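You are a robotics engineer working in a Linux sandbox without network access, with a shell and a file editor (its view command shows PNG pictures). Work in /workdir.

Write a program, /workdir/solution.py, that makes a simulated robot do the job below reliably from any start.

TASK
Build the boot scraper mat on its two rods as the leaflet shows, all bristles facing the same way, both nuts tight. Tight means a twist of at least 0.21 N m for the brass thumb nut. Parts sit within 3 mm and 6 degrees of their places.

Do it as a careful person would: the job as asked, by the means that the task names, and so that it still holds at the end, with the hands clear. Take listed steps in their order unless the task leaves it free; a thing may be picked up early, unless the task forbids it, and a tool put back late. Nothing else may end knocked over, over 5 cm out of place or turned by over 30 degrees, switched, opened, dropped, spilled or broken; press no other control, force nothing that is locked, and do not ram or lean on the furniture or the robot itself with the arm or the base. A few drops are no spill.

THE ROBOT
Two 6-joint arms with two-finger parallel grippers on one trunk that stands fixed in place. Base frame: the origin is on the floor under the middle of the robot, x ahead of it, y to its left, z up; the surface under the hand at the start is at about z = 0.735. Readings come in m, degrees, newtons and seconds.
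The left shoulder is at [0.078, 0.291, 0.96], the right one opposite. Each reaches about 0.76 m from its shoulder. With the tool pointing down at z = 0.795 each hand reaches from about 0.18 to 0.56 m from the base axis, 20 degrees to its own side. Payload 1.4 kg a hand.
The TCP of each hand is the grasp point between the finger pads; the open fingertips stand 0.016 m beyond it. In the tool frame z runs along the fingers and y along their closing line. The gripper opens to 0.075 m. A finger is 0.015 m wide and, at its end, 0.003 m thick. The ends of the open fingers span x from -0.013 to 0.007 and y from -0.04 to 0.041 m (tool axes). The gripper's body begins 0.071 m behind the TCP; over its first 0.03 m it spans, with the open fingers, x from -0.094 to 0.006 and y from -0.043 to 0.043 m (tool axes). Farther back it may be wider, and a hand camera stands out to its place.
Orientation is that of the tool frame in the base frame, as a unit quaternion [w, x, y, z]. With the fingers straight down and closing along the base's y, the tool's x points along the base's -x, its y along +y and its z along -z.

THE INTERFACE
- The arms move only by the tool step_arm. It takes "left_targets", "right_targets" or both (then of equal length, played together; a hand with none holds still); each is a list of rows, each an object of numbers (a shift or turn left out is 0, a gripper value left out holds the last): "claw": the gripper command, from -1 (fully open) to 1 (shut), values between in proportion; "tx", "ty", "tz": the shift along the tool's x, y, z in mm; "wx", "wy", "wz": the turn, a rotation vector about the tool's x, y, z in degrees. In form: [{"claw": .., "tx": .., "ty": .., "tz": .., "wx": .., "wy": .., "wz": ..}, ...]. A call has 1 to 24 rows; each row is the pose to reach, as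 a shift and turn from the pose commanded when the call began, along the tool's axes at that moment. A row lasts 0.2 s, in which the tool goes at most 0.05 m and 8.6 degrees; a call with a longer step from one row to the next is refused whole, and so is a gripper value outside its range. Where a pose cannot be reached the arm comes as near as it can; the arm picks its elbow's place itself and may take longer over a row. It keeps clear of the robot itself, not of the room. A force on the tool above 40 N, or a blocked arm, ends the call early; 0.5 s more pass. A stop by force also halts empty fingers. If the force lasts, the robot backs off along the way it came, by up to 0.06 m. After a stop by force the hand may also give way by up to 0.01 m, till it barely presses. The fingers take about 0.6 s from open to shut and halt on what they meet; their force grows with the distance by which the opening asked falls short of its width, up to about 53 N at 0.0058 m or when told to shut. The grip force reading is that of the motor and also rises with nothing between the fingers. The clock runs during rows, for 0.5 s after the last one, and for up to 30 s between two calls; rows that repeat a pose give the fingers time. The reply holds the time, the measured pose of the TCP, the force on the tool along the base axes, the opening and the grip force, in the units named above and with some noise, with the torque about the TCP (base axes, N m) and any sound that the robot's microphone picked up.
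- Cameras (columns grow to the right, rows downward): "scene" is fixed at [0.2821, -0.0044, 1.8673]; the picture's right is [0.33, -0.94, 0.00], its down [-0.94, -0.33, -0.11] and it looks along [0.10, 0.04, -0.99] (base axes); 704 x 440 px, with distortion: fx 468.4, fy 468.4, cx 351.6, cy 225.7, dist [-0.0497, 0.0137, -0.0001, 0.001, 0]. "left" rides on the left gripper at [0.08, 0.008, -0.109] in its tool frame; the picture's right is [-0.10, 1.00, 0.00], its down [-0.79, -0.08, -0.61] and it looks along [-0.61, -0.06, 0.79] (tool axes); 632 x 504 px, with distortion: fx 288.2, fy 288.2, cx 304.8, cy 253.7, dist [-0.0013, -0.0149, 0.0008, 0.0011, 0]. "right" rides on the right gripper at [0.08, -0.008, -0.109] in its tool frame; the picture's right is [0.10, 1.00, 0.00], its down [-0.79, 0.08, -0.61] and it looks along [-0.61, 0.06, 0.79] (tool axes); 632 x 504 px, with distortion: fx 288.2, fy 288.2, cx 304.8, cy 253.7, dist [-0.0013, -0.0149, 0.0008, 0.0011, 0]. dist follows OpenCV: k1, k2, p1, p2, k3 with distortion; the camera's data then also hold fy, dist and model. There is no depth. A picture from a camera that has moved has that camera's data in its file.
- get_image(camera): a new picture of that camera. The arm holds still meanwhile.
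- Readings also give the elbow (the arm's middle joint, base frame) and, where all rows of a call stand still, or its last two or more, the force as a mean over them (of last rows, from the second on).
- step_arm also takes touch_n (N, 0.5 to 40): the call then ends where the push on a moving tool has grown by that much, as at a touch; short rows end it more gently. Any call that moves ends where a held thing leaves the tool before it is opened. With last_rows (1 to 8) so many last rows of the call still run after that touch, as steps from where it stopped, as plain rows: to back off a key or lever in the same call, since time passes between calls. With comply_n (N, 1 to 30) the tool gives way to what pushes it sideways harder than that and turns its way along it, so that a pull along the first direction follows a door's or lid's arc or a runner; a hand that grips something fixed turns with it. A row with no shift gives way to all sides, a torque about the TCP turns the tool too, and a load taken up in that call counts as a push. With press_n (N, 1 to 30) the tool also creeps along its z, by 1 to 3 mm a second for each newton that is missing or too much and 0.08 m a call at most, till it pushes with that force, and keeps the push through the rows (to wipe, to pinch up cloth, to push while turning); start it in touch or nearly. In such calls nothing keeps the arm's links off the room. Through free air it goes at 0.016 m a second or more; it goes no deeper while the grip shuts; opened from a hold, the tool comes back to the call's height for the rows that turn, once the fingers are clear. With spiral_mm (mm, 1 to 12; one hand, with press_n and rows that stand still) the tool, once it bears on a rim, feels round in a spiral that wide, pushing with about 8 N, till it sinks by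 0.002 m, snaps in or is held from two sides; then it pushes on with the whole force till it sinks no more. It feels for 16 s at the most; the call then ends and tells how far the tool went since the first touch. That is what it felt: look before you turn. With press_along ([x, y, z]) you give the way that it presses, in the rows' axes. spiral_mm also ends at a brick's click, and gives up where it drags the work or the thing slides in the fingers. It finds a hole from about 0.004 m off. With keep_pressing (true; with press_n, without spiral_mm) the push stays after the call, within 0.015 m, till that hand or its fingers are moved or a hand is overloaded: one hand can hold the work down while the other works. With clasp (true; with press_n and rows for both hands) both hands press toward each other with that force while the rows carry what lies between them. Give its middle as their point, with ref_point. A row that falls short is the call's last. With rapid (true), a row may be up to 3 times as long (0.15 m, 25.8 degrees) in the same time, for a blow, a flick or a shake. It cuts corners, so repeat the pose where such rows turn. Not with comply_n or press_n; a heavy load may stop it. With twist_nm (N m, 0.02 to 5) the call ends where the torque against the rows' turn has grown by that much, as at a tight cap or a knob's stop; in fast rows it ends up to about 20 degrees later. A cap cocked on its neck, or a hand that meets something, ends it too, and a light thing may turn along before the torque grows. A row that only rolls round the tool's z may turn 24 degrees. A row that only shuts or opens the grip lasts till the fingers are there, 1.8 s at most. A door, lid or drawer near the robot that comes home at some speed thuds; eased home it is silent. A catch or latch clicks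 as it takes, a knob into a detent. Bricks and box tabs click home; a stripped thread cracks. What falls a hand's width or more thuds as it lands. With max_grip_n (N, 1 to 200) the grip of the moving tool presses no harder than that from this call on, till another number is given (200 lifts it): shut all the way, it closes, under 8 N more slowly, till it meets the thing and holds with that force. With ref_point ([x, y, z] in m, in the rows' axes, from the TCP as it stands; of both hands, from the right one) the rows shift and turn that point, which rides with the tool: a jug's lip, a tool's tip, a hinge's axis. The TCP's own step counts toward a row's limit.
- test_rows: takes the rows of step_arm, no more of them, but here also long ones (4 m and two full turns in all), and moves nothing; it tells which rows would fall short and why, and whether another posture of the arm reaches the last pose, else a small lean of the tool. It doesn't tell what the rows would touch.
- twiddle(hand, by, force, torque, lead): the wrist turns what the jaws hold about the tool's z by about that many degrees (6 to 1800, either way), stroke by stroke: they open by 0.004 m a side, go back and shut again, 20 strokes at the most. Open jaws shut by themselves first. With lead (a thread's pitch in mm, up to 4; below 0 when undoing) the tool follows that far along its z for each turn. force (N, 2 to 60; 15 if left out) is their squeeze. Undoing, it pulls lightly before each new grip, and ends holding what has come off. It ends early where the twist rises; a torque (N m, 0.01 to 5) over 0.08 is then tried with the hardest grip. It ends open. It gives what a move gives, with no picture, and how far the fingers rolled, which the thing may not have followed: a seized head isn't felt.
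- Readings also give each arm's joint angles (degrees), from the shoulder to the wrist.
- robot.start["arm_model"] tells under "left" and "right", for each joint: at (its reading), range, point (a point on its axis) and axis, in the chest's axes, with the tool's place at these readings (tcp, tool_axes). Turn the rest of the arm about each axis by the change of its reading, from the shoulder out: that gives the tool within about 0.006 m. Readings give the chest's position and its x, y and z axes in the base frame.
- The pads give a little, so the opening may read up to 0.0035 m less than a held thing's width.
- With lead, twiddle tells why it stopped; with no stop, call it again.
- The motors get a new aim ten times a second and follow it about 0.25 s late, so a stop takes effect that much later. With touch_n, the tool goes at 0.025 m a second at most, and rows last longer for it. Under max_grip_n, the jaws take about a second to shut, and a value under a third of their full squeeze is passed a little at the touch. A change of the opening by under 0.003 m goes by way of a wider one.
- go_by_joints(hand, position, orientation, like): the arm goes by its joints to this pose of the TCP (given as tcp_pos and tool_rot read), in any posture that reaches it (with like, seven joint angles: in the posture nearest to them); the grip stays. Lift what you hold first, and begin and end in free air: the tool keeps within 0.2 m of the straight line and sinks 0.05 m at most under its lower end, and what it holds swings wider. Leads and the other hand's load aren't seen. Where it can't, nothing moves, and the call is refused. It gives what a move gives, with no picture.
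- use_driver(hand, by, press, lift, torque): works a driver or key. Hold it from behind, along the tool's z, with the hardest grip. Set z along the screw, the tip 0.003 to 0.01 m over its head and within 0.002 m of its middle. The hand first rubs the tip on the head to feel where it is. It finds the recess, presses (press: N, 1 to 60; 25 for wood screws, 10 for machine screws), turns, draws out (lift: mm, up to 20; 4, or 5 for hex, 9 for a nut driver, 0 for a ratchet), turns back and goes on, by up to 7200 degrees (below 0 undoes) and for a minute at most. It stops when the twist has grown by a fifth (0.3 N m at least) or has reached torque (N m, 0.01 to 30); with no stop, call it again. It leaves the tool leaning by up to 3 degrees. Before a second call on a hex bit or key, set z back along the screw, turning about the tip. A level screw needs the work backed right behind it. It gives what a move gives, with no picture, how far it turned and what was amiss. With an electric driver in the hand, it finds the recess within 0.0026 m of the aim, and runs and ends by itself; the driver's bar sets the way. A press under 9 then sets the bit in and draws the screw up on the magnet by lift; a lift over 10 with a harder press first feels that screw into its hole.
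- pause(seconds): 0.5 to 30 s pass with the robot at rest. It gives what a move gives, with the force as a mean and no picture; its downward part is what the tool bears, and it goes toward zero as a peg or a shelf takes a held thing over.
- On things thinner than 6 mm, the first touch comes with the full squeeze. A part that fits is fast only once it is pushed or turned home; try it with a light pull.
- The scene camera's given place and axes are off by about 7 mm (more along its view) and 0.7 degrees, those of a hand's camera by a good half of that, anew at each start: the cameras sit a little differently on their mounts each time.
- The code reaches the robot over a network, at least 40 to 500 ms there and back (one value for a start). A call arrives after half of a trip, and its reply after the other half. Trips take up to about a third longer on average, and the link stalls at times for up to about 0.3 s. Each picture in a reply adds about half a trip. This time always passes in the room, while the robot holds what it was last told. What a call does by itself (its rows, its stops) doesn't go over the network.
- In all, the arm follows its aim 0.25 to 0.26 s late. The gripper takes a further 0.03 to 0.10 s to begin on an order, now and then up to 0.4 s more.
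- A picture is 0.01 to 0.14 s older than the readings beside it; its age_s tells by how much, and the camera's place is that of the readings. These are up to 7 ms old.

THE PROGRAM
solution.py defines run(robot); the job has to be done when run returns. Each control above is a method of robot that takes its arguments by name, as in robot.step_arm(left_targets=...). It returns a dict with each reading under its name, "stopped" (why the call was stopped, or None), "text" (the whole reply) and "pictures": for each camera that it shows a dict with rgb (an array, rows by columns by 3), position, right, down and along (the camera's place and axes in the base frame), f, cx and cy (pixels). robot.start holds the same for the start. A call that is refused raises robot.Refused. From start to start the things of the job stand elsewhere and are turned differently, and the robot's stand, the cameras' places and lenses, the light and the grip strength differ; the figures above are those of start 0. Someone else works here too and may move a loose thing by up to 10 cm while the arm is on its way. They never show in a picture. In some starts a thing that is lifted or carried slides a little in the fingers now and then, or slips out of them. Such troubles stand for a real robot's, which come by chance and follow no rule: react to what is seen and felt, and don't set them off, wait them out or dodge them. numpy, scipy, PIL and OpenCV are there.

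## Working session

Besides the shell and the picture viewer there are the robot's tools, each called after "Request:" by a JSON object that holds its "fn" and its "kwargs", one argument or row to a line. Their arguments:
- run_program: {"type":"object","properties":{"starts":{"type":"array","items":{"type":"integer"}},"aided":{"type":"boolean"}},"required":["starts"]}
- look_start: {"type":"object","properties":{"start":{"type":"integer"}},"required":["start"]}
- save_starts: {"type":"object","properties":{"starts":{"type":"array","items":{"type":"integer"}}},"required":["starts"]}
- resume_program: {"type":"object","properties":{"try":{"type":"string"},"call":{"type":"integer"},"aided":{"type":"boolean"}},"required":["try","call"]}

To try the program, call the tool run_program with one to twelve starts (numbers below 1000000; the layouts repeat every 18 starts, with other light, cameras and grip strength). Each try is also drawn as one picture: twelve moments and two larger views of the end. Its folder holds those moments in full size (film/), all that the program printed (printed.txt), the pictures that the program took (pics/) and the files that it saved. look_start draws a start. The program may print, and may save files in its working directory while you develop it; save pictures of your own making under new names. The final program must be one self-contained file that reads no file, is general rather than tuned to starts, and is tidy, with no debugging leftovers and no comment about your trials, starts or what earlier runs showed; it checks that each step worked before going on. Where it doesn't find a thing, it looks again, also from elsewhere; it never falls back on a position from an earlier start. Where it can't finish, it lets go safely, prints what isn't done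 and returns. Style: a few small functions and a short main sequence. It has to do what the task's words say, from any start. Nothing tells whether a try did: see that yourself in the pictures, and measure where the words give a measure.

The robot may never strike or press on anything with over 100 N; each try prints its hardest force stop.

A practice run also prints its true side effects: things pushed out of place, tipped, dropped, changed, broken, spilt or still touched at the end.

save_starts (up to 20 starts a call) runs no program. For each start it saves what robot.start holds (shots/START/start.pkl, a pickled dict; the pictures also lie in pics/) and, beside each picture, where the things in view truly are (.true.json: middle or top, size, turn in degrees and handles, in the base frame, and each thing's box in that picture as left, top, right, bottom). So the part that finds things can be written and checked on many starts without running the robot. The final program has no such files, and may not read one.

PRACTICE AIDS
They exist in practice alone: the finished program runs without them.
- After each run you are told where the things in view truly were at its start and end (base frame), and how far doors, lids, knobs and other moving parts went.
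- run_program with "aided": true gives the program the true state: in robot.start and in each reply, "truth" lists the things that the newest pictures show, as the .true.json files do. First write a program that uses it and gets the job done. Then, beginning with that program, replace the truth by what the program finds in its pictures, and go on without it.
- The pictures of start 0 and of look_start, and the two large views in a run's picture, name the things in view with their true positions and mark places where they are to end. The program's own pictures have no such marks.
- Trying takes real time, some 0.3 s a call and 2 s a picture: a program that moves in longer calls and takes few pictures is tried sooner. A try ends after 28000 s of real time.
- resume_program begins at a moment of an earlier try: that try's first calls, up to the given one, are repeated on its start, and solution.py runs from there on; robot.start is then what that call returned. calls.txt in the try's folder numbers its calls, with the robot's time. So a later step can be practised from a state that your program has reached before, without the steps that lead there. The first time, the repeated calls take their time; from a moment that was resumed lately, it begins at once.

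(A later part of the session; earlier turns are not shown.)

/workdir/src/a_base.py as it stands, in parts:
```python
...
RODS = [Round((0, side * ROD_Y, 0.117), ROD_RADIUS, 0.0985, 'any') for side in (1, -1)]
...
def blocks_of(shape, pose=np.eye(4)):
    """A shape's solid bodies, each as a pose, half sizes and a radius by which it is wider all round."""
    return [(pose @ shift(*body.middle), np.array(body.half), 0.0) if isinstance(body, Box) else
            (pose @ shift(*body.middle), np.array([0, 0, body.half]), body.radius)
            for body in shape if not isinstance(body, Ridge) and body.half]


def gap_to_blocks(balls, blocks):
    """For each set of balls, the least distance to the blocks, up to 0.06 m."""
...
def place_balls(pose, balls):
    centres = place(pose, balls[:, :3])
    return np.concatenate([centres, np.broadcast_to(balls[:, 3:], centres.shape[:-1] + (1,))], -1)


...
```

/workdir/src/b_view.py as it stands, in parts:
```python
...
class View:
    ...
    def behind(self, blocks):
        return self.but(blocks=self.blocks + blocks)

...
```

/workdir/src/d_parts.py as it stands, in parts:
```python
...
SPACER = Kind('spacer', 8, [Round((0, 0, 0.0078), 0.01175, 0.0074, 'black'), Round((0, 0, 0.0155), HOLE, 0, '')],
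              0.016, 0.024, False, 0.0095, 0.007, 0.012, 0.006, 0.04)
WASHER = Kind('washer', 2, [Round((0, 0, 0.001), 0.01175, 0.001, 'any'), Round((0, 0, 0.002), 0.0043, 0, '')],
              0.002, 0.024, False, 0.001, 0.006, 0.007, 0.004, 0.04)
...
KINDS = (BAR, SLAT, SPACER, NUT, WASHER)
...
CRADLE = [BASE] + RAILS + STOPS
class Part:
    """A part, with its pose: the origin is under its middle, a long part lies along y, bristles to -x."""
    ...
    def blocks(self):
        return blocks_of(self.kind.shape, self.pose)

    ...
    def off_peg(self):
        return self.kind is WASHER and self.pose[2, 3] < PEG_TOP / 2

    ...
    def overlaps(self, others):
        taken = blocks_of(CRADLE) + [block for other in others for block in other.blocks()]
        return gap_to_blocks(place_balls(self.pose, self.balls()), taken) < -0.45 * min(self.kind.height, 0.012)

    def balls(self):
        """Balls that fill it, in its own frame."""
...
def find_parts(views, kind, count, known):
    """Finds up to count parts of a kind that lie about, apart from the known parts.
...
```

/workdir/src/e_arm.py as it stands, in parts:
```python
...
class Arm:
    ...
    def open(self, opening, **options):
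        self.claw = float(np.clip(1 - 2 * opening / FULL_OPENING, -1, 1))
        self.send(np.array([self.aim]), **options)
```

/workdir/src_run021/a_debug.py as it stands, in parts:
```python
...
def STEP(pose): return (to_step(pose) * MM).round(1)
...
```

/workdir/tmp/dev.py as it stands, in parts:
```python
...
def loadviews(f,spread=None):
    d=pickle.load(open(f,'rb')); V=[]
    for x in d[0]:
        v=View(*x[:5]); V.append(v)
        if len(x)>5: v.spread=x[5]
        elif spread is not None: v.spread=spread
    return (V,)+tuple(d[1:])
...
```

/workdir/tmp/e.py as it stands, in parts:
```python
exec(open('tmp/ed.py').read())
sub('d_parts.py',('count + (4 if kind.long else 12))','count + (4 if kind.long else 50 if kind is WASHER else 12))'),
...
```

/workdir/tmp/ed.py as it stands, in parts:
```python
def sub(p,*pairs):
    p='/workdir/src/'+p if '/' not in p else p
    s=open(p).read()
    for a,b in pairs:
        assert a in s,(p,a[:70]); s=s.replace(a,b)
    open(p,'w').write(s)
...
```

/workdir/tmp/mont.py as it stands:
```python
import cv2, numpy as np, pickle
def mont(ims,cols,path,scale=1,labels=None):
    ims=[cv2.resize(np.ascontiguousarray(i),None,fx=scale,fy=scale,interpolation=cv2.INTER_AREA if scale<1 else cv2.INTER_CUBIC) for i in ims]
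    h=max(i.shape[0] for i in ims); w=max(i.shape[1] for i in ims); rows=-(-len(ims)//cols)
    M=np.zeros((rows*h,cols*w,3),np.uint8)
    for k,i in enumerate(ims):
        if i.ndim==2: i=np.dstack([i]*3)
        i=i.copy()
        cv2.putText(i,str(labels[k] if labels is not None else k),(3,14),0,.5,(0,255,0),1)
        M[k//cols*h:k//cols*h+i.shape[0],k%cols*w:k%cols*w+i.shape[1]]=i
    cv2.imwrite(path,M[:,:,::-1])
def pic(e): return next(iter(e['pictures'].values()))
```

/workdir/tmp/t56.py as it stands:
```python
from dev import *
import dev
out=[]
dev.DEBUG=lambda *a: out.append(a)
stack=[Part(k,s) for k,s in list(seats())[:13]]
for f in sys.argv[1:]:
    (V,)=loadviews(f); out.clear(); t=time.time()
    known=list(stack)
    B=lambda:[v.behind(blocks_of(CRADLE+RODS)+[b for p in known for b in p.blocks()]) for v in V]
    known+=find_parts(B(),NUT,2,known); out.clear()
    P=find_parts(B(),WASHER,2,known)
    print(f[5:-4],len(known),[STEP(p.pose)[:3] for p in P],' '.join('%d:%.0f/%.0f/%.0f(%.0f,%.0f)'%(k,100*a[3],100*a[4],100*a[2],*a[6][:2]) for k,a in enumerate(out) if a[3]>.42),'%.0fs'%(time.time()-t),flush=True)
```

```bash
cd /workdir && cat src/i_thread.py src/j_long.py src/k_nut.py
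```

```text
# ---------------------------------------------------------------- onto the rods

OVER_TIP = 0.007
TIPS = [Round((0, rod.middle[1], ROD_TOP - 0.0205), ROD_RADIUS, 0.02, 'any') for rod in RODS]


def over_rod(seat, height=OVER_TIP):
    """The pose at that height over the end of a seat's rod, or of a peg's pin."""
    return shift(*seat[:2, 3], height + (PIN_TOP if on_peg(seat) else ROD_TOP))


def looseness(kind, reach):
    """How far a part's pose may be off if its points may be off by reach."""
    return np.diag([reach, reach * (1 + kind.long), reach, (1200 - 700 * kind.long) * reach, 1200 * reach, 500 * reach * kind.long + 1e-6])


def lowest_heights(cell, arm, kind, seat, grips):
    """For each grip: how near to its seat the hand can bring a part from over the rods; infinity if not even onto them."""
    top = ROD_TOP - seat[2, 3]
    options = dict(opening=kind.release, cargo=NOTHING)
    heights = np.full(len(grips), np.inf)
    going = np.flatnonzero(reach_merit(cell, arm, seat @ grips, (top + 0.035, top + 0.015), **options) > 0.003)
    for height in np.linspace(top - kind.sink, 0, int(top / 0.008) + 1):
        for step in (np.eye(4), BACK):
            merits = reach_merit(cell, arm, seat @ grips[going] @ step, [height], **options) if len(going) else np.zeros(0)
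            going = going[merits > (0.005 if height < top - kind.sink else 0)]
        heights[going] = height
    return heights


def rod_costs(cell, arm, kind, seat, grips):
    """How awkward it is to put a part on the rods with each grip: by the way left to slide, and by a cramped arm."""
    joints = arm.model.solve(over_rod(seat) @ grips)
    costs = 0.3 * lowest_heights(cell, arm, kind, seat, grips) + 0.0002 * abs(joints[:, 4])
    return np.nan_to_num(costs + 0.004 * np.maximum(16 - arm.model.room(joints), 0), nan=np.inf, posinf=np.inf)


def watch(cell, arm, part, pose, helper=None, elsewhere=False):
    """Puts the arm's camera where it best tells a part's pose, alone or along with a helper's view."""
    joints, cameras = cell.viewpoints(arm, pose[:3, 3], 0.15 + 0.05 * part.kind.long, 0.4)
    joints, cameras = np.vstack([arm.joints, joints[:1200]]), np.vstack([[arm.tool @ arm.model.mount], cameras[:1200]])
    moved = norm((cameras - cameras[0])[:, :3, 3], axis=1) >= 0.08 * (elsewhere or cell.mishaps > 0)
    free = np.flatnonzero(moved & (cell.gaps(arm, joints) > 0.022))[:120]
    other, loose, landmarks = np.vstack(arm.other.balls()), looseness(part.kind, 0.004), cell.landmarks()[-12:] + RODS

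    def left(view):
        aim = view.behind(blocks_of(part.kind.shape, pose) + cell.part_blocks(part)).foresee(landmarks, np.eye(4), doubt(0.001, 0.001, 0.15, 0.15))
        return widened(view.behind(cell.screens(part)).foresee(part.kind.shape, pose, loose), carried(pose, aim))

    known, costs = loose if helper is None else left(helper), []
    for k in free:
        alone = left(arm.view.but(pose=cameras[k], balls=np.vstack([other, arm.balls(joints[k])[1]])))
        both, alone = (norm(spread, axis=1) @ [1, 1, 0.3, 3e-4, 3e-4, 1.6e-3] for spread in (narrowed(alone, known), alone))
        costs.append((both + 0.3 * alone) * (1 + 0.001 * norm(joints[k] - arm.joints)))
    for k in free[np.argsort(costs)[:8]]:
        path = cell.route(arm, joints[k])
        if path is not None:
            DEBUG('watch', arm.name, len(free), k, round(costs[list(free).index(k)] * 1e3, 2), (cameras[k, :3, 3] - pose[:3, 3]).round(2), joints[k].round())
            return cell.drive(arm, path) if k else None
    raise Failed(f'the {arm.name} arm has no place to watch from')


def look_closely(cell, arm, marks):
    """A view whose camera is placed by these marks, as far as they show."""
    view = cell.look(arm)
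    screened = view.behind([block for part in cell.parts for block in part.blocks()]).but(spread=EXACT)
    fit = refine([screened], marks, np.eye(4), view.spread, spans=(2, 1.5))
    DEBUG('rods', round(fit.support, 2), fit.shown, STEP(fit.pose))
    return view.corrected(fit, 0.0001) if fit.support > 0.5 else view


def measure_held(cell, arm, reach):
    """Finds the held part with both cameras, within about reach of where it should be, and notes how it is held."""
    part = arm.load
    views = [look_closely(cell, eye, TIPS if part.pose[2, 3] > 0.06 else PEGS).behind(cell.screens(part)) for eye in (arm, arm.other)]
    part.pose = arm.tool @ arm.hold
    VIEWS('held', views, part.kind.name, part.pose)
    fits = []
    for reach, widths in ((reach, (3, 2)), (0.008, (8, 5, 3, 2))):
        fits.append(locate(views, part.kind.shape, part.pose, looseness(part.kind, reach), widths, 5))
        fit = best_fit(fits)
        DEBUG('held', part.kind.name, round(fit.contrast, 2), (fit.met / (fit.shown + 1)).round(2), round(fit.weakest, 2), fit.shown.round(), STEP(inv(part.pose) @ fit.pose),
              'sd', (norm(fit.spread, axis=1) * MM).round(1), 'tilt', np.degrees(fit.pose[:2, 2]).round(1))
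        SHOW('held', views, part.kind.shape, fit.pose, 0.16 if part.kind.long else 0.04)
        seen = fit.support > 0.45 and (fit.met > 0.35 * fit.shown - 2).all() and fit.weakest > 0.36 * part.kind.long
        if seen and fit.weakest > 0.5:
            break
    if not seen:
        raise Failed(f'the {part.kind.name} is not seen in the hand')
    part.pose, arm.hold = fit.pose, inv(arm.tool) @ fit.pose


def upright(part, pose):
    """That pose, turned as the part is if that does not matter."""
    return pose if part.kind.long else pose @ turn(2, heading(part.pose))


def offset_from(part, goal):
    """How far the mouths of a part's holes are from those of the goal pose, across the rods."""
    return norm((part.holes() - part.holes(goal))[:, :2], axis=1).max()


def line_up(cell, arm, over):
    """Brings the held part to a pose over the rods' ends, as both cameras see it."""
    part = arm.load
    for attempt in range(6):
        measure_held(cell, arm, 0.0015 if attempt else 0.003)
        goal = upright(part, over)
        DEBUG('offset', round(offset_from(part, goal) * 1e3, 1), STEP(inv(goal) @ part.pose))
        level = abs(part.pose[2, :2]).max() < 0.035 and abs(part.pose[2, 3] - goal[2, 3]) < 0.004
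        if attempt and level and offset_from(part, goal) < 0.001 + 0.00015 * attempt:
            break
        arm.settle(arm.way_to(goal @ inv(arm.hold))[-1], 0.001)
    return goal


def dip(arm, goal, depth):
    """Lowers the held part to that depth below the rods' ends.

    It begins with the shoulder alone: at their height that is straight down, and the other joints stay put."""
    radius = norm((inv(arm.model.stand) @ arm.load.pose)[:2, 3]) - 0.02
    entered = arm.read[1] + np.degrees((arm.load.pose[2, 3] - ROD_TOP + 0.005) / radius)
    for _ in range(3):
        if arm.read[1] < entered - 0.12:
            arm.send(arm.aim + np.outer(np.linspace(0.25, 1, 4), [0, entered + 0.25 - arm.read[1], 0, 0, 0, 0]))
    DEBUG('entered', STEP(inv(goal) @ arm.load.pose))
    if arm.load.pose[2, 3] > goal[2, 3] - OVER_TIP - depth + 0.002:
        arm.follow(arm.way_to(shift(z=-OVER_TIP - depth) @ goal @ inv(arm.hold))[-1], metres=0.003)


def swing(arm, goal, depth):
    """Swings a long part that bears on the rods about its lower hole, so that the other hole finds its rod."""
    pivot = shift(y=-np.sign(arm.load.pose[2, 1]) * ROD_Y)
    poses = shift(z=-OVER_TIP - depth) @ goal @ pivot @ turn(2, [0.9, -0.9, 1.7, -1.7, 0]) @ inv(pivot)
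    arm.follow(arm.model.solve(poses @ inv(arm.hold)), degrees=0.5)


def seen_on(cell, arm, seat):
    """Looks whether the held part has gone onto the rods."""
    measure_held(cell, arm, 0.002)
    part = arm.load
    DEBUG('dipped', STEP(inv(upright(part, over_rod(seat, 0))) @ part.pose))
    return part.holes()[:, 2].max() < over_rod(seat, -part.kind.caught)[2, 3] and offset_from(part, upright(part, seat)) < 0.003


def thread(cell, arm, seat, yaw):
    """Carries the held part over the rods, turned by yaw, and dips it onto them until it is seen to be on.

    After a miss it aims a little away from the side to which the part slid off."""
    part = arm.load
    cell.travel(arm, arm.model.solve(over_rod(seat, 0.025) @ turn(2, yaw) @ inv(arm.hold)), settle=True)
    watch(cell, arm.other, part, over_rod(seat, 0.015) @ turn(2, yaw), cell.snap(arm))
    aside = np.zeros(2)
    for _ in range(4):
        goal = line_up(cell, arm, shift(*aside) @ over_rod(seat))
        dip(arm, goal, part.kind.sink + 0.003 * (not part.kind.long))
        if seen_on(cell, arm, seat):
            return
        aside = 0.6 * aside - np.clip(0.4 * (part.pose - seat)[:2, 3], -0.001, 0.001) + RNG.normal(0, 0.0005 * (cell.mishaps > 0), 2)
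        if part.kind.long:
            swing(arm, goal, part.kind.sink)
            if seen_on(cell, arm, seat):
                return
        arm.settle(arm.way_to(goal @ inv(arm.hold)), 0.003)
    raise Failed(f'the {part.kind.name} does not go onto its rod')


def slide_down(cell, arm, seat):
    """Lowers a part on the rods as far as the hand can follow, and lets go.

    A long part rides loose between the fingers meanwhile, since it would lock on the rods in a firm grip."""
    part, kind = arm.load, arm.load.kind
    seat, grip = upright(part, seat), inv(arm.hold)
    start = part.pose[2, 3] - seat[2, 3]
    height = min(lowest_heights(cell, arm, kind, seat, grip[None])[0], start)
    way = arm.way_to(shift(z=height) @ seat @ grip, shift(z=start) @ seat @ grip)
    cell.make_room(arm, np.vstack([way, arm.model.solve(shift(z=height) @ seat @ grip @ BACK)]))
    if kind.long:
        arm.open(kind.release)
    if start - height > 0.004:
        arm.follow(way, metres=0.008, touch_n=5)
    DEBUG('lowered', round(height, 3), STEP(inv(seat) @ part.pose))
    withdraw(arm, kind.release)
    part.pose = seat


def find_on_rods(cell, part, seat):
    """Looks for a released part on its rods, first on its seat, then all the way up, and tells if it is seated."""
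    kind, higher = part.kind, []
    arm = min(cell.arms, key=lambda arm: norm((arm.tool - seat)[:3, 3]))
    spread = np.diag([0.0007, 0.0007, 0.0015, 1, 1, 0.3 * kind.long + 1e-6])
    for attempt, eye in enumerate((arm, arm.other) * 2):
        with cell.keeping_out([stack_to(ROD_TOP)] * kind.long):
            watch(cell, eye, part, seat, elsewhere=attempt > 1)
        views = [cell.look(eye).behind(cell.screens(part))]
        VIEWS('seated', views, kind.name, seat)
        heights = np.arange(0, ROD_TOP - seat[2, 3], 0.004) if attempt else [0]
        fit = best_fit(locate(views, kind.shape, shift(z=height) @ seat, spread, (3, 2), 2) for height in heights)
        DEBUG('seated', kind.name, round(fit.contrast, 2), round(fit.support, 2), round(fit.weakest, 2), fit.shown.round(), STEP(inv(seat) @ fit.pose))
        SHOW('seated', views, kind.shape, fit.pose, 0.16 if kind.long else 0.04)
        if fit.support > 0.5 and fit.merit > 0.15:
            if part.holes(fit.pose)[:, 2].max() < seat[2, 3] + 0.0022:
                return True
            higher.append(fit)
        if len(higher) == 2:
            break
    if not higher:
        cell.parts.remove(part)
        raise Lost(f'the {kind.name} is not seen on its rod')
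    part.pose = best_fit(higher).pose
    return False


def press_down(cell, part, seat):
    """Pushes on the higher end of a long part that sticks on the rods, with the shut fingers."""
    end = np.sign(part.pose[2, 1])
    pokes = np.array([shift(0, end * y, part.kind.height) @ pointing(yaw, lean) @ shift(-0.004, 0, -FINGERTIP)
                      for y in (0.06, 0.04) for lean in (60, 45, 75) for yaw in range(-60, 61, 20)])
    travel = part.pose[2, 3] - seat[2, 3]
    arm, poke, merit = max(((arm, *pair) for arm in cell.arms for pair in zip(pokes, reach_merit(
        cell, arm, seat @ pokes, (travel + 0.02, travel, max(travel - 0.015, 0)), opening=0, cargo=NOTHING, without=[part]))), key=lambda entry: entry[2])
    if merit < 0.003:
        raise Failed(f'the {part.kind.name} sticks on the rods, out of reach')
    arm.open(0, max_grip_n=20)
    cell.travel(arm, arm.model.solve(shift(z=travel + 0.025) @ seat @ poke))
    arm.follow(arm.way_to(shift(z=max(travel - 0.04, -0.015)) @ seat @ poke), metres=0.008, touch_n=12)
    withdraw(arm, 0, upward(arm, 0.03) @ BACK)


# ---------------------------------------------------------------- long parts: from above into a level hand

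MEETING_OPENING = 0.055
MEETING_HAND = hand_balls(MEETING_OPENING)


def side_grips(cell, arm, kind, seat):
    """The grips from the front, one finger on top and one below, that get a long part onto the rods, with their costs."""
    grips = np.array([shift(0.002, 0, kind.height / 2) @ pointing(yaw, 90) @ turn(2, roll) @ shift(z=-0.011)
                      for yaw in range(-40, 41, 5) for roll in (90, -90)])
    grips = grips[gap_to_blocks(place_balls(grips, MEETING_HAND), blocks_of(kind.shape)) > 0.008]
    costs = rod_costs(cell, arm, kind, seat, grips) + 0.012 * abs(grips[:, 1, 2])
    return [(cost, grip) for cost, grip in zip(costs, grips) if np.isfinite(cost)]


def meeting_poses(cell, giver, part, top, side):
    """Poses in which a long part can pass from a grip from above to the other hand's grip from the front, the best first."""
    taker, count = giver.other, 12000
    poses = turn(2, RNG.uniform(-180, 180, count)) @ turn(1, RNG.normal(15, 30, count)) @ turn(0, RNG.normal(0, 25, count))
    poses[:, :3, 3] = place(giver.model.base, RNG.uniform((0.22, -0.25, 0.82), (0.52, 0.25, 1.1), (count, 3)))
    rooms = np.full(count, 20.0)
    for (arm, grip), step in product(((taker, side), (giver, top)), (np.eye(4), BACK)):
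        rooms = np.minimum(rooms, arm.model.room(arm.model.solve(poses @ grip @ step)))
        poses, rooms = poses[rooms > 8], rooms[rooms > 8]
    merits = rooms / 200 - poses[:, 2, 3] + 0.3 * poses[:, 2, 2] - 0.3 * norm(poses[:, :2, 3] - part.pose[:2, 3], axis=1)
    poses, cargo = poses[np.argsort(-merits)[:150]], place_balls(inv(top), part.balls())
    for arm, tool, load in ((giver, top, cargo), (giver, top @ BACK, NOTHING), (taker, side, NOTHING), (taker, side @ BACK, NOTHING)):
        if len(poses):
            poses = poses[cell.gaps(arm, arm.model.solve(poses @ tool), MEETING_OPENING, load, [part], alone=True) > 0.02]

    def apart(pose):
        links, hand = giver.balls(giver.model.solve(pose @ top), MEETING_OPENING, cargo)
        other_links, other_hand = taker.balls(taker.model.solve(pose @ side), MEETING_OPENING)
        return min(gap_to_balls(links, np.vstack([other_links, other_hand])), gap_to_balls(hand, other_links))

    return [pose for pose in poses[:40] if apart(pose) > 0.028]


def plan_meeting(cell, grasps, sides, choice_of=1):
    """The best grasp from above that can be passed on, the part's half turn, the other hand's grip and the meeting's poses."""
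    choices = []
    for grasp in grasps:
        for (cost, side), flip in product(sides[grasp.arm.other], (0,) if grasp.part.kind is BAR else (0, 180)):
            top = turn(2, flip) @ grasp.grip
            apart = gap_to_balls(*(place_balls(grip, MEETING_HAND) for grip in (top, side)))
            if apart > 0.016:
                choices.append((cost - 8 * grasp.merit + 0.6 * abs(top[1, 3]) - 2 * min(apart, 0.028), grasp, flip, side))
    choices.sort(key=lambda choice: choice[0])
    for rank in thinned(len(choices), 60):
        _, grasp, flip, side = choices[rank]
        poses = meeting_poses(cell, grasp.arm, grasp.part, turn(2, flip) @ grasp.grip, side)
        if len(poses) >= choice_of:
            return grasp, flip, side, poses
    return None


def long_planner(cell, kind, seat):
    """A function that gives the best grasp among some long parts for getting one to that seat, or None."""
    sides = {arm: side_grips(cell, arm, kind, seat) for arm in cell.arms}
    return lambda parts: (plan_meeting(cell, all_grasps(cell, parts), sides, 6) or [None])[0]


def hand_over(cell, giver, seat):
    """Passes a long part that is held from above to the other hand."""
    taker, part = giver.other, giver.load
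    plan = plan_meeting(cell, [Grasp(0, giver, part, inv(giver.hold))], {taker: side_grips(cell, taker, part.kind, seat)})
    if plan is None:
        raise Failed(f'the {part.kind.name} cannot be passed to the other hand')
    _, flip, side, poses = plan
    DEBUG('meeting', giver.name, STEP(inv(giver.hold)), flip, STEP(side), len(poses), STEP(poses[0]))
    giver.hold = giver.hold @ turn(2, flip)
    cell.park(taker)
    cell.travel(giver, giver.model.solve(poses[0] @ inv(giver.hold)))
    taker.open(MEETING_OPENING)
    cell.travel(taker, taker.model.solve(part.pose @ side @ BACK), settle=True)
    measure_held(cell, giver, 0.003)
    stopped = taker.follow(taker.way_to(part.pose @ side), metres=0.01)
    DEBUG('at side', STEP(inv(part.pose @ side) @ taker.tool))
    if stopped or not close_on(taker, part, part.kind.height):
        withdraw(taker, MEETING_OPENING)
        raise Failed(f'the other hand did not get hold of the {part.kind.name}')
    withdraw(giver, part.kind.width + 0.025)


# ---------------------------------------------------------------- the nuts

SNUG, TIGHT = 0.17, 0.38
STROKE_STEP, MOST_TURNS = 7.5, 10


def longest_stroke(cell, arm, nut, seat, lean):
    """Tool poses along the longest clockwise stroke that the arm can give a nut with this lean.

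    The grip is so deep that it holds the nut all the way down the thread."""
    grip = shift(0.001, 0, 0.001) @ pointing(0, lean) @ shift(*-PAD_REAR[0])
    tools = seat @ turn(2, np.arange(180, -180, -STROKE_STEP)) @ grip
    free = np.flatnonzero(reach_merit(cell, arm, tools, (0.002, 0.02, 0.045), opening=NUT.release, cargo=NOTHING, without=[nut]) > 0.004)
    run = max(np.split(free, np.flatnonzero(np.diff(free) > 1) + 1), key=len)
    return tools[run[max(len(run) - 17, 0) // 2:][:17]]


def twist(arm, seat):
    """The torque with which the nut resists the hand, about its rod."""
    force, moment = (np.array(arm.reply[arm.name + reading]) for reading in ('_contact_force', '_moment'))
    return (moment + np.cross(arm.tool[:3, 3] - seat[:3, 3], force))[2]


def steps_done(arm, tools):
    """The index of the pose along a stroke that the hand is nearest to."""
    return norm(to_step(inv(tools) @ arm.tool)[:, 3:], axis=1).argmin()


def tighten(arm, seat, tools):
    """Turns the nut on through these poses in small steps until it is tight, and gives the torque reached."""
    twists = [twist(arm, seat)] * 2
    for joints in paced(arm.model.solve(tools), 1, STROKE_STEP / 1.5):
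        arm.follow(joints)
        twists.append(twist(arm, seat))
        DEBUG('tighten', round(heading(arm.load.pose), 1), round(twists[-1], 2))
        if np.mean(twists[-3:]) > TIGHT:
            break
    return np.mean(twists[-3:])


def screw_down(cell, nut, seat):
    """Turns a nut that is on its rod down stroke by stroke until it is tight."""
    arm, tools = max(((arm, longest_stroke(cell, arm, nut, seat, lean)) for arm, lean in product(cell.arms, (36, 43, 50, 56))),
                     key=lambda choice: len(choice[1]))
    DEBUG('strokes', arm.name, len(tools), STEP(tools[0]) if len(tools) else None)
    if len(tools) < 4:
        raise Failed('the nut is out of reach')
    way, pushing = arm.model.solve(tools), arm.model.solve(shift(z=-0.004) @ tools)
    arm.open(NUT.release)
    cell.make_room(arm, way)
    cell.travel(arm, arm.model.solve(raised(tools[0], 0.04)), settle=True)
    back, torque = arm.way_to(tools[0]), 0
    for _ in range(int(MOST_TURNS * 360 / STROKE_STEP / (len(tools) - 1))):
        arm.settle(back, 0.002, degrees=8.2)
        if not close_on(arm, nut, NUT.width):
            break
        if torque < SNUG:
            arm.follow(np.vstack([pushing[1:-1], way[-1]]), degrees=8.2, twist_nm=0.2)
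            torque = twist(arm, seat)
        DEBUG('stroke', round(torque, 2), STEP(inv(tools[-1]) @ arm.tool))
        if torque >= SNUG or arm.reply['stopped']:
            torque = tighten(arm, seat, tools[steps_done(arm, tools):])
        if torque > TIGHT:
            break
        arm.load = None
        arm.open(NUT.release)
        back = way[steps_done(arm, tools)::-1]
    withdraw(arm, NUT.release, upward(arm, 0.04))
    if torque <= TIGHT:
        raise Failed('the nut does not get tight')
```

```bash
cd /workdir && cat > tmp/e1.py <<'E'
exec(open('tmp/ed.py').read())
sub('src/d_parts.py',("""        taken = blocks_of(CRADLE) + [block for other in others for block in other.blocks()]
        return gap_to_blocks(place_balls(self.pose, self.balls()), taken) < -0.45 * min(self.kind.height, 0.012)
""","""        \"\"\"Whether its place is taken; a washer needs a spacer's room, since the foot of another part looks like one.\"\"\"
        taken = blocks_of(CRADLE) + [block for other in others for block in other.blocks()]
        body = Part(SPACER, self.pose) if self.kind is WASHER else self
        return gap_to_blocks(place_balls(self.pose, body.balls()), taken) < (-0.002 if self.off_peg() else -0.0054)
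"""))
E
cat tmp/ed.py; python3 tmp/e1.py; sed -n 1,30p tmp/dev.py | cut -c1-200; ls runs/021_start62/*stock*; OMP_NUM_THREADS=1 python3 tmp/t56.py $(ls runs/021_start62/*stock*.pkl)
```

```text
def sub(p,*pairs):
    p='/workdir/src/'+p if '/' not in p else p
    s=open(p).read()
    for a,b in pairs:
        assert a in s,(p,a[:70]); s=s.replace(a,b)
    open(p,'w').write(s)
def cut(p,a,b,new):
    p='/workdir/src/'+p if '/' not in p else p
    s=open(p).read(); i=s.index(a); j=s.index(b,i) if b else len(s); open(p,'w').write(s[:i]+new+s[j:])

def rep(p,a,b): sub(p,(a,b))
import sys,pickle,time,glob; sys.path.insert(0,'/workdir/tmp')
from mont import mont,pic
for _f in sorted(glob.glob('/workdir/src/[a-y]*.py')): exec(compile(open(_f).read(),_f,'exec'))
np.set_printoptions(suppress=True,linewidth=180,precision=4)
def draw(view,items,scale=1,crop=None,flip=False):
    im=cv2.resize(view.picture['rgb'],None,fx=scale,fy=scale,interpolation=cv2.INTER_CUBIC)
    for shape,pose in items:
        e,_=view.edges(shape,pose)
        for u,v in (view.project(place(pose,e.points))+.5)*scale-.5: cv2.circle(im,(int(round(u*16)),int(round(v*16))),10 if scale<3 else 16,(0,255,0),-1,cv2.LINE_AA,4)
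    if crop is not None:
        u,v=(view.project(np.array(crop[0]))*scale).astype(int); r=int(crop[1]*scale); u=int(np.clip(u,0,im.shape[1])); v=int(np.clip(v,0,im.shape[0])); im=np.pad(im,((r,r),(r,r),(0,0)))[v:v+2*r,u:u+2
    return im[::-1,::-1] if flip else im
def loadviews(f,spread=None):
    d=pickle.load(open(f,'rb')); V=[]
    for x in d[0]:
        v=View(*x[:5]); V.append(v)
        if len(x)>5: v.spread=x[5]
        elif spread is not None: v.spread=spread
    return (V,)+tuple(d[1:])
def sends(r):
    f=open(f'runs/{r}/sends.pkl','rb'); out=[]
    while True:
        try: out.append(pickle.load(f))
        except EOFError: return out
runs/021_start62/w1014_stock.pkl
runs/021_start62/w1040_stock.pkl
runs/021_start62/w1067_stock.pkl
runs/021_start62/w1093_stock.pkl
runs/021_start62/w1121_stock.pkl
runs/021_start62/w1148_stock.pkl
runs/021_start62/w129_stock.pkl
runs/021_start62/w34_stock.pkl
runs/021_start62/w793_stock.pkl
runs/021_start62/w92_stock.pkl
021_start62/w1014_stock 15 [array([-54.3,  69.1,  -0.3])] 6:43/39/76(-225,-420) 8:76/71/77(-54,69) 13:49/45/92(-154,-96) 16:63/58/86(-3,142) 17:88/65/88(-92,2) 36:45/42/80(-19,98) 46:53/52/62(21,-118) 49:86/60/66(-20,-93) 54s
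021_start62/w1040_stock 15 [array([-54.3,  68.7,  -0. ])] 1:45/42/60(-91,143) 3:47/44/60(-91,143) 6:80/73/88(-54,69) 10:54/49/85(-151,-97) 21:58/50/91(-5,142) 24:88/70/90(-94,4) 32:60/50/81(-166,-113) 44:63/56/56(240,676) 45s
021_start62/w1067_stock 15 [array([-53.8,  68.9,  -0.1])] 0:45/39/51(-157,142) 1:46/43/61(-91,142) 11:88/83/85(-54,69) 13:44/39/77(-7,-135) 21:59/50/89(-93,3) 23:58/51/86(-164,-109) 26:50/46/87(-151,-97) 33:47/44/87(-3,141) 51s
021_start62/w1093_stock 15 [array([-54.6,  69. ,  -0.1])] 4:45/41/91(-157,-97) 6:47/44/75(-10,-137) 8:76/72/82(-55,69) 18:55/42/87(-94,0) 33:48/35/84(-7,141) 43:43/42/52(-149,-696) 44:43/35/55(227,-16) 45:57/51/67(-22,-90) 52:74/58/69(-163,-116) 46s
021_start62/w1121_stock 15 [array([-53.7,  69.4,  -0.2])] 6:48/46/88(-151,-96) 8:71/51/80(-6,-133) 21:83/70/91(-92,4) 34:73/71/76(-54,69) 36:81/76/89(-165,-110) 42:55/38/87(-5,141) 53s
021_start62/w1148_stock 15 [array([-54.4,  68.8,  -0.2])] 1:45/45/61(-90,140) 11:50/48/87(-3,142) 12:80/61/84(-6,-132) 13:50/38/77(244,638) 15:83/82/87(-54,69) 28:55/52/50(-99,-702) 37:44/39/74(-20,99) 39:74/71/88(-93,2) 49s
021_start62/w129_stock 14 [array([-155.8,  143.1,   12.1]), array([-88.9, 143.1,  12.2])] 0:60/56/52(-156,143) 1:58/48/64(-89,143) 2:48/40/94(-76,-136) 3:48/43/54(-153,143) 4:45/38/93(-155,-28) 6:60/51/65(-89,143) 15s
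021_start62/w34_stock 15 [array([-154.4,  140.5,   11.8]), array([-89.6, 141.1,  12.1])] 0:73/70/66(-154,140) 1:62/60/53(-90,141) 5s
021_start62/w793_stock 15 [array([-89.5, 142.3,  12.1]), array([-155.4,  142.5,   11.9])] 0:68/64/56(-155,142) 1:69/68/58(-90,142) 5s
021_start62/w92_stock 15 [array([-90.1, 142.1,  12. ]), array([-154.5,  141.7,   12.3])] 0:66/64/53(-154,142) 1:68/67/56(-90,142) 6s
```

```bash
cd /workdir && cat > tmp/t57.py <<'E'
from dev import *
import dev
dev.DEBUG=lambda *a: None
for f in sys.argv[1:]:
    (V,)=loadviews(f); t=time.time(); known=[]
    for kind in KINDS:
        known+=find_parts([v.behind(blocks_of(CRADLE+RODS)+[b for p in known for b in p.blocks()]) for v in V],kind,kind.count,known)
    print(f[5:-4],[sum(p.kind is k for p in known) for k in KINDS],[STEP(p.pose)[:3] for p in known if p.kind is WASHER],'%.0fs'%(time.time()-t),flush=True)
E
F=""; for d in runs/021_start*; do f=$(ls $d/w*_stock.pkl 2>/dev/null | sed 's/.*\/w\([0-9]*\)_stock.pkl/\1 &/' | sort -n | head -1 | cut -d' ' -f2); F="$F $f"; done; echo $F; OMP_NUM_THREADS=1 python3 tmp/t57.py $F
```

```text
runs/021_start56/w34_stock.pkl runs/021_start57/w34_stock.pkl runs/021_start60/w35_stock.pkl runs/021_start61/w33_stock.pkl runs/021_start62/w34_stock.pkl runs/021_start64/w32_stock.pkl runs/021_start70/w32_stock.pkl runs/021_start71/w34_stock.pkl
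021_start56/w34_stock [3, 3, 8, 2, 2] [array([-155.2,  141.7,   12.1]), array([-90. , 142.1,  12.3])] 16s
021_start57/w34_stock [3, 3, 8, 2, 2] [array([-89.7, 142.5,  12.5]), array([-154.9,  142.4,   12.4])] 12s
021_start60/w35_stock [3, 3, 8, 2, 2] [array([-154.9,  141.5,   12.1]), array([-90.1, 141.9,  12.2])] 18s
021_start61/w33_stock [3, 3, 8, 2, 2] [array([-154.6,  142.2,   12. ]), array([-90.2, 142.7,  12.3])] 44s
021_start62/w34_stock [3, 3, 8, 2, 2] [array([-154.4,  140.5,   11.8]), array([-89.6, 141.1,  12.1])] 17s
021_start64/w32_stock [3, 3, 8, 2, 2] [array([-154.4,  141.7,   12.4]), array([-90.5, 142.1,  12.3])] 21s
021_start70/w32_stock [3, 3, 8, 2, 2] [array([-155.2,  142.2,   12.2]), array([-90.3, 142.3,  12. ])] 16s
021_start71/w34_stock [3, 3, 8, 2, 2] [array([-90.2, 141.8,  12.1]), array([-155.2,  141.7,   12. ])] 18s
```

```bash
cd /workdir && grep -n "put down" -B14 -A8 runs/021_start70/debug.txt | cut -c1-220 | head -80; cat runs/021_start70/printed.txt
```

```text
74-[35 93s c37]    send r 6  err [2.6 2.5 8.5] F [-0.6, -0.6, 0.2] M [0.01, 0.03, -0.01] w 0.047 
75-[35 93s c37]    settle [0.9 0.4 3.1] [-0.06 -0.26 -0.22  0.23  0.14  0.18]
76-[36 93s c37] lying nut 0.64 0.88 0.75 [62.] [ 1.6  0.5  3.6  0.  -0.2  0. ]
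77-[36 93s c37]    show v004_36_lying.jpg
78-[37 94s c37]    send r 4  err [2.9 2.1 9.1] F [0.1, -0.9, 0.7] M [-0.02, 0.03, 0.02] w 0.047 
79-[37 94s c37]    settle [0.2 1.  3.4] [ 0.24 -0.2  -0.43  0.61 -0.45  0.07]
80-[37 94s c37] at grasp [-0.7  1.  -2.3  0.3 -0.3 -0.2] dz 2.4
81-[38 96s c37]    send r 1 {'max_grip_n': 200} err [3.3 2.6 8.3] F [-0.1, -0.5, 2.7] M [0.05, 0.02, -0.01] w 0.0283 
82-[38 96s c37] closed nut 0.0283 56.5
83-[39 98s c37]    send r 9  err [ -3.3  -1.4 -13.3] F [-1.4, 0.8, -0.8] M [-0.02, 0.01, 0.01] w 0.0283 
84-[40 102s c37]    send r 14  err [ 0.8 -2.4 -4.7] F [0.1, 0.1, -0.9] M [0.01, -0.01, -0.02] w 0.0283 
85-[41 104s c37]    send r 7  err [1.5 1.7 5.6] F [0.0, -0.5, 0.1] M [-0.01, 0.05, 0.01] w 0.0283 
86-[41 104s c37]    settle [0.5 0.7 1.2] [ 0.03 -0.1  -0.18  0.53 -0.19  0.31]
87-[42 106s c37]    send r 6  err [ 1.9  2.1 12. ] F [-1.0, -1.7, 6.8] M [0.05, 0.03, 0.01] w 0.0283 
88:[42 106s c37] put down [-116.1    7.6    0.     0.     0.    31.6] [-0.7  0.6  4.5 -0.2  0.2  0.1]
89-[43 107s c37]    send r 1 {'max_grip_n': 200} err [ 2.2  1.6 12.5] F [-0.4, 1.0, -0.5] M [-0.02, 0.02, -0.01] w 0.0474 
90-[44 110s c37]    send r 9  err [-1.7 -2.6 -8.7] F [-0.4, 0.0, -1.0] M [0.0, -0.02, -0.01] w 0.0474 
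91-[44 110s c38] pick right spacer 7.8 [ 61.4 -16.9   0.2   0.1  -0.1   0. ] tool z [ 0.65  0.24 -0.72] 0.041999999999999996
92-[45 111s c38]    send r 1  err [-1.5 -2.4 -8.1] F [-0.6, 0.3, -0.4] M [0.04, -0.01, 0.03] w 0.0424 
93-[46 114s c38]    send r 8  err [-1.4  2.4  5.6] F [0.2, 0.0, 0.5] M [-0.01, 0.01, -0.01] w 0.0424 
94-[47 116s c38]    send r 6  err [2.5 2.6 9. ] F [-0.1, 0.1, 0.7] M [0.02, 0.0, -0.01] w 0.0424 
95-[47 116s c38]    settle [0.3 0.7 3.4] [ 0.05 -0.35 -0.31  0.66 -0.02  0.15]
96-[48 116s c39] lying spacer 0.77 0.73 0.6 [66.] [ 2.1 -0.   0.8  0.4 -0.1  0. ]
97-[48 116s c39]    show v005_48_lying.jpg
98-[49 118s c39]    send r 6  err [1.9 2.1 7.1] F [-0.7, 0.9, 1.5] M [0.01, 0.03, -0.05] w 0.0424 
99-[49 118s c39]    settle [0.6 0.4 1.3] [-0.05 -0.3   0.19  0.16  0.21 -0.24]
100-[49 118s c39] at grasp [ 0.4 -0.2 -0.7 -0.2  0.1 -0.2] dz 0.3
101-[50 119s c39]    send r 1 {'max_grip_n': 200} err [1.4 2.3 6.5] F [-0.3, 0.3, -0.6] M [0.03, 0.02, 0.03] w 0.0219 
102-[50 119s c39] closed spacer 0.0219 55.8
103-[51 121s c39]    send r 9  err [ -3.7  -1.4 -12.1] F [-0.6, 0.1, -0.3] M [0.0, 0.0, -0.01] w 0.0219 
104-[52 125s c39]    send r 14  err [ 1.6 -0.4 -1.6] F [0.4, 0.1, -1.0] M [-0.02, -0.02, -0.03] w 0.0219 
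105-[53 127s c39]    send r 7  err [1.9 0.6 3.7] F [-0.4, -0.5, -0.3] M [0.0, 0.03, 0.01] w 0.0219 
106-[53 127s c39]    settle [1.6 0.7 0.5] [ 0.07 -0.09 -0.09  0.69 -0.14 -0.01]
107-[54 129s c39]    send r 6  err [2.5 1.3 5.6] F [-1.0, -0.4, 3.2] M [0.01, 0.01, -0.03] w 0.0219 
108:[54 129s c39] put down [-120.1  -56.6    0.     0.     0.    54.5] [-0.6  0.8 -0.5  0.5 -0.2 -0. ]
109-[55 130s c39]    send r 1 {'max_grip_n': 200} err [2.4 1.4 5.7] F [0.0, -0.9, 1.7] M [0.0, 0.06, -0.01] w 0.0422 
110-[56 133s c39]    send r 9  err [-2.1 -0.9 -5.4] F [0.1, -0.8, -1.3] M [0.01, -0.01, -0.02] w 0.0422 
111-[56 133s c40] pick right spacer 7.8 [-48.5 129.1   0.2   0.2  -0.1   0. ] tool z [ 0.33  0.27 -0.9 ] 0.041999999999999996
112-[57 134s c40]    send r 1  err [-2.  -0.8 -5.3] F [0.9, -0.2, -0.3] M [-0.01, -0.05, 0.03] w 0.0422 
113-[58 137s c40]    send r 12  err [-1.2  2.1  4.1] F [-1.2, -0.4, -0.3] M [0.04, 0.02, 0.03] w 0.0422 
114-[59 139s c40]    send r 6  err [3.  2.9 8.9] F [-0.1, 0.6, 0.8] M [0.0, -0.02, -0.01] w 0.0422 
115-[59 139s c40]    settle [0.4 2.  3.2] [ 0.12 -0.14 -0.41  0.22 -0.   -0.01]
116-[60 139s c40] lying spacer 0.97 0.92 0.88 [66.] [ 2.6  1.8  4.3  0.3 -0.1 -0. ]
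117-[60 139s c40]    show v006_60_lying.jpg
118-[61 141s c40]    send r 4  err [1.5 2.9 8.8] F [-0.6, -0.7, 1.2] M [0.01, 0.02, -0.03] w 0.0422 
119-[61 141s c40]    settle [0.1 0.1 2.8] [ 0.04 -0.37  0.06  0.17 -0.13 -0.04]
120-[61 141s c40] at grasp [-0.9 -0.  -1.6  0.1 -0.2 -0.1] dz 1.8
121-[62 142s c40]    send r 1 {'max_grip_n': 200} err [1.8 3.3 8. ] F [-1.9, -1.0, 1.0] M [0.01, -0.03, 0.02] w 0.0223 
122-[62 142s c40] closed spacer 0.0223 56.2
123-[63 144s c40]    send r 8  err [ -1.9  -2.2 -11.6] F [1.0, 0.4, -0.5] M [0.01, -0.02, 0.02] w 0.0223 
124-[64 147s c40]    send r 9  err [ 1.  -2.6 -5.1] F [0.8, 0.9, 0.2] M [0.01, -0.02, 0.02] w 0.0223 
125-[65 149s c40]    send r 7  err [1.5 2.  4.5] F [0.6, 0.0, -0.6] M [0.01, 0.0, -0.01] w 0.0223 
126-[65 149s c40]    settle [0.2 0.5 0.3] [-0.09  0.    0.04  0.05  0.16 -0.02]
127-[66 151s c40]    send r 6  err [ 2.   2.5 10.8] F [-1.1, -1.1, 5.1] M [0.02, 0.01, 0.0] w 0.0223 
128:[66 151s c40] put down [-119.1   73.6    0.     0.     0.    13.8] [-0.5  0.4  3.1 -0.3  0.   0.1]
129-[67 152s c40]    send r 1 {'max_grip_n': 200} err [ 2.3  2.5 11.3] F [-1.0, 0.5, -0.3] M [0.01, -0.02, -0.02] w 0.0424 
130-[68 155s c40]    send r 9  err [-1.4 -2.5 -9.5] F [-0.2, -0.2, 0.1] M [0.03, 0.01, 0.0] w 0.0424 
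131-[68 155s c41] pick right spacer 7.8 [-49.7 -22.    0.2   0.1  -0.1  -0. ] tool z [ 0.7   0.   -0.72] 0.041999999999999996
132-[69 156s c41]    send r 1  err [-1.4 -2.4 -9.3] F [-0.3, 0.4, -0.1] M [-0.03, 0.0, -0.01] w 0.0424 
133-[70 159s c41]    send r 11  err [-1.3  1.  -4.8] F [0.8, 0.7, -0.6] M [-0.03, 0.01, 0.02] w 0.0424 
134-[71 161s c41]    send r 6  err [1.2 2.1 5.4] F [0.0, -1.0, 0.2] M [0.01, 0.02, 0.01] w 0.0424 
135-[71 161s c41]    settle [1.4 0.5 1.2] [ 0.27 -0.26  0.07  0.33 -0.32  0.31]
136-[72 161s c41] lying spacer 0.66 0.73 0.59 [66.] [0.9 2.3 0.3 0.  0.  0. ]
137-[72 161s c41]    show v007_72_lying.jpg
138-[73 163s c41]    send r 6  err [1.5 1.4 4.5] F [0.0, -0.2, 1.3] M [-0.05, 0.02, -0.03] w 0.0424 
139-[73 163s c41]    settle [0.6 1.4 0.2] [-0.08 -0.12  0.27 -0.08  0.07 -0.31]
140-[73 163s c41] at grasp [ 1.3 -1.4  0.4  0.   0.1 -0.3] dz -1.2
141-[74 164s c41]    send r 1 {'max_grip_n': 200} err [0.9 2.3 4.1] F [-0.2, -0.1, 1.5] M [0.01, 0.03, 0.02] w 0.0228 
142-[74 164s c41] closed spacer 0.0228 55.5
143-[75 167s c41]    send r 8  err [-2.  -2.2 -7.8] F [0.0, 0.2, -1.3] M [0.02, -0.03, 0.01] w 0.0228 
144-[76 171s c41]    send r 20  err [ 1.6 -2.1 -0.5] F [-2.2, 0.0, 0.7] M [0.02, 0.01, -0.02] w 0.0228 
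145-[77 173s c41]    send r 7  err [2.8 2.3 4. ] F [0.0, -0.9, 0.1] M [0.0, -0.03, -0.04] w 0.0228 
146-[77 173s c41]    settle [0.9 0.  0.3] [-0.06 -0.06  0.03 -0.13 -0.09  0.01]
147-[78 175s c41]    send r 6  err [ 3.7  1.9 10.8] F [-0.3, -1.5, 3.2] M [0.0, 0.05, 0.02] w 0.0228 
148:[78 175s c41] put down [-179.8   62.2    0.     0.     0.   110.5] [ 0.9  0.3  4.2 -0.1 -0.1 -0.1]
149-[79 177s c41]    send r 1 {'max_grip_n': 200} err [ 3.7  2.2 11.3] F [0.1, 0.4, 0.3] M [0.0, 0.0, 0.01] w 0.0419 
150-[80 179s c41]    send r 9  err [-1.4 -1.8 -6.2] F [0.1, 0.2, -0.8] M [-0.01, -0.03, 0.01] w 0.0419 
151-[80 179s c41] pick left spacer 7.8 [-49.6 -80.8   0.1   0.1  -0.2  -0. ] tool z [ 0.69  0.12 -0.72] 0.041999999999999996
152-[81 180s c41]    send l 1  err [-1.   0.2 -1.6] F [-1.6, -0.9, -0.3] M [-0.02, 0.01, -0.01] w 0.0421 
153-[82 186s c41]    send r 24  err [ 1.1  0.6 -2.2] F [0.9, 0.2, 1.0] M [0.01, -0.02, 0.0] w 0.0419 
136 293 the right arm was stopped: stopped in row 18 (right hand): the arm was blocked; the commanded pose is now the measured one
138 297 the right arm was stopped: stopped in row 3 (right hand): the held thing left the tool; the commanded pose is now the measured one
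660 1252 no free way for the right arm
861 1599 a nut slipped out of the right hand
end 1207 2308 5166
```

```bash
cd /workdir && awk -F'[][ ]' '$2>=122 && $2<=145' runs/021_start70/debug.txt | cut -c1-330
```

```text
[122 272s c49]    send l 24  err [-0.1  0.7  4.3] F [-1.7, 0.7, -2.0] M [-0.02, -0.04, 0.0] w 0.0713  stops so far: 1, the hardest at 40 N
[123 272s c50] fix right 0.8 0.75 [149.] [0.3 4.2 0.7 0.8 1.3 0.4] sd [0.3 0.2 0.5 0.1 0.1 0.1]
[123 272s c50] rods 0.72 [24.] [ 0.2  0.1 -0.3  0.  -0.   0. ]
[124 272s c50] fix left 0.67 0.67 [260.] [-0.8 -2.4  1.3 -0.2  0.1 -0. ] sd [0.2 0.2 0.7 0.1 0.1 0.1]
[124 272s c50] rods 0.0 [0.] [0. 0. 0. 0. 0. 0.]
[124 272s c51] held bristle bar 0.35 [0.59 0.91] 0.74 [21. 83.] [ 1.5 -4.1  2.4 -0.1 -0.8  2.8] sd [0.6 0.6 0.4 0.2 0.7 0.1] tilt [-0.8  0.4]
[124 272s c51]    show v011_124_held.jpg
[124 272s c51] offset 6.3 [ 0.3 -3.4 18.9 -0.4 -0.8  3.1]
[125 275s c51]    send r 3  err [-0.5 -1.  -2.3] F [-0.9, -0.9, 0.0] M [-0.01, -0.02, -0.02] w 0.0215  stops so far: 1, the hardest at 40 N
[125 275s c51]    settle [0.7 0.7 1.1] [ 0.11 -0.12 -0.01  0.12 -0.03  0.25]
[126 276s c51]    send r 1  err [-1.3  0.7 -1.6] F [-0.8, -0.6, -0.8] M [0.03, 0.04, 0.0] w 0.0215  stops so far: 1, the hardest at 40 N
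[126 276s c51]    settle [0.8 0.6 0.1] [-0.11 -0.08 -0.04  0.37  0.08  0.25]
[127 276s c51] fix right 0.57 0.75 [149.] [ 1.2  1.3  0.6  0.1 -0.   0.1] sd [0.3 0.3 0.5 0.1 0.1 0.1]
[127 276s c51]    show v012_127_fix.jpg
[127 276s c51] rods 0.7 [9.] [ 0.   0.  -0.1  0.  -0.  -0. ]
[128 276s c52] fix left 0.72 0.65 [200.] [-0.2 -0.8  0.9 -0.1 -0.  -0. ] sd [0.2 0.2 0.6 0.1 0.1 0.1]
[128 276s c52] rods 0.0 [0.] [0. 0. 0. 0. 0. 0.]
[128 276s c52] held bristle bar 0.39 [0.52 0.91] 0.68 [22. 83.] [-0.9  0.2 -0.3  0.1  0.2  0.2] sd [0.5 0.5 0.5 0.2 0.7 0.1] tilt [ 0.2 -0.2]
[128 276s c52]    show v013_128_held.jpg
[128 276s c52] offset 0.7 [-0.2 -0.3 -0.3  0.2  0.2  0.2]
[129 279s c52]    send r 4  err [-1.5  1.2  1.4] F [0.6, -0.2, 0.2] M [0.02, 0.01, -0.05] w 0.0215  stops so far: 1, the hardest at 40 N
[129 279s c52] entered [ -0.2   0.5 -10.1  -0.6   0.7   0.4]
[130 280s c52]    send r 6  err [-1.7  1.1 -1.6] F [-1.8, -0.3, 0.8] M [0.03, 0.02, -0.04] w 0.0215  stops so far: 1, the hardest at 40 N
[131 280s c52] fix right 0.55 0.78 [142.] [ 1.5  1.2  0.1  0.1  0.  -0.1] sd [0.3 0.2 0.4 0.1 0.1 0.1]
[131 280s c52]    show v014_131_fix.jpg
[131 280s c52] rods 0.0 [0.] [0. 0. 0. 0. 0. 0.]
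[132 280s c53] fix left 0.75 0.64 [185.] [-0.1 -0.8  0.7 -0.1 -0.  -0. ] sd [0.2 0.2 0.6 0.1 0.1 0.1]
[132 280s c53] rods 0.0 [0.] [0. 0. 0. 0. 0. 0.]
[132 280s c53] held bristle bar 0.41 [0.55 0.91] 0.67 [22. 82.] [ 0.2 -0.5  0.3  0.1  0.1  0.1] sd [0.5 0.5 0.5 0.2 0.8 0.1] tilt [-0.2 -0.4]
[132 280s c53]    show v015_132_held.jpg
[132 280s c53] dipped [  0.1   0.2 -15.4   0.4  -0.2   0.1]
[133 283s c53]    send r 1  err [-1.6  1.5 -0.2] F [-0.9, -0.2, 1.5] M [-0.01, 0.02, 0.03] w 0.0296  stops so far: 1, the hardest at 40 N
[133 283s c53] lowered 0.18 [  0.1   0.6 183.9   0.6  -0.3  -0.1]
[134 284s c53]    send r 1 {'max_grip_n': 200} err [-1.6  1.6 -0.1] F [-0.8, 0.1, 1.0] M [0.02, 0.01, 0.01] w 0.0296  stops so far: 1, the hardest at 40 N
[135 285s c53]    send r 5  err [ 2.3  2.1 -6.1] F [0.7, 0.0, -0.3] M [-0.02, 0.0, -0.03] w 0.0296  stops so far: 1, the hardest at 40 N
[135 285s c56] watch right 120 196 2.07 [-0.04 -0.15  0.13] [  34.   21.   38.    8.    9. -100.]
[136 293s c56]    send r 18  err [ 74.8  84.6 129.4] F [-9.0, -5.4, 4.7] M [1.36, -0.22, -0.65] w 0.0284 stopped in row 18 (right hand): the arm was blocked; the commanded pose is now the measured one stops so far: 2, the hardest at 40 N stopped in row 18 (right hand): the arm was blocked; the commanded pose is now the measured 
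[136 293s c56] FAILED the right arm was stopped: stopped in row 18 (right hand): the arm was blocked; the commanded pose is now the measured one
[136 293s c58] watch right 120 226 1.91 [-0.02 -0.17  0.13] [ 27.  24.  55. -45.  23. -97.]
[137 293s c58] anchor right [ 0.03 -0.09 -0.09  0.14  0.33  0.67] None
[138 297s c58]    send r 7  err [23.8 68.8 93.4] F [-2.6, -1.2, 0.9] M [0.07, 0.0, -0.01] w 0.0288 stopped in row 3 (right hand): the held thing left the tool; the commanded pose is now the measured one stops so far: 2, the hardest at 40 N stopped in row 3 (right hand): the held thing left the tool; the commanded pose is now the
[138 297s c58] FAILED the right arm was stopped: stopped in row 3 (right hand): the held thing left the tool; the commanded pose is now the measured one
[138 297s c61] watch right 120 63 2.09 [-0.03 -0.21  0.09] [ 15.  20.  37.   8.  42. -90.]
[139 297s c61] anchor right [-0.02  0.03 -0.1   0.2   0.34  0.02] None
[140 304s c61]    send r 11  err [-0.7  0.3  1.4] F [-0.9, -0.7, -0.2] M [-0.01, -0.04, 0.0] w 0.0284  stops so far: 2, the hardest at 40 N
[141 304s c61] fix right 0.77 0.61 [221.] [ 3.2 -1.2 -0.9  0.1  0.6  0.2] sd [0.1 0.6 0.3 0.1 0.  0. ]
[141 304s c61] seated bristle bar 0.23 0.36 0.34 [92.] [-0.2  0.3  2.8 -1.9  0.   0. ]
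[141 304s c62]    show v016_141_seated.jpg
[141 304s c64] watch left 120 15 2.32 [-0.07  0.02  0.22] [-30.  63. -55.  65. -22. -48.]
[142 313s c64]    send l 24  err [ 0.7 -2.8 10. ] F [2.4, -0.9, 0.2] M [-0.03, 0.0, 0.01] w 0.0713  stops so far: 2, the hardest at 40 N
[143 314s c64]    send l 2  err [-0.1 -3.   9.4] F [-2.9, 1.9, 0.6] M [-0.02, -0.03, -0.02] w 0.0713  stops so far: 2, the hardest at 40 N
[144 314s c64] fix left 0.7 0.7 [232.] [ 2.5 -3.2 -0.7 -0.3  0.1  0. ] sd [0.1 0.1 0.1 0.  0.1 0.1]
[144 314s c73] seated bristle bar 0.78 0.74 0.72 [85.] [ 0.3  0.4 13.   2.7  0.3 -0.3]
[144 314s c73]    show v017_144_seated.jpg
[144 314s c78] watch right 120 247 2.72 [-0.16  0.12  0.06] [ 55.  41.   7.  37. -57. 107.]
[145 334s c78]    send r 24  err [-2.5 -4.9 -2.7] F [-0.5, -0.8, -0.7] M [-0.03, 0.02, 0.0] w 0.0284  stops so far: 2, the hardest at 40 N
```

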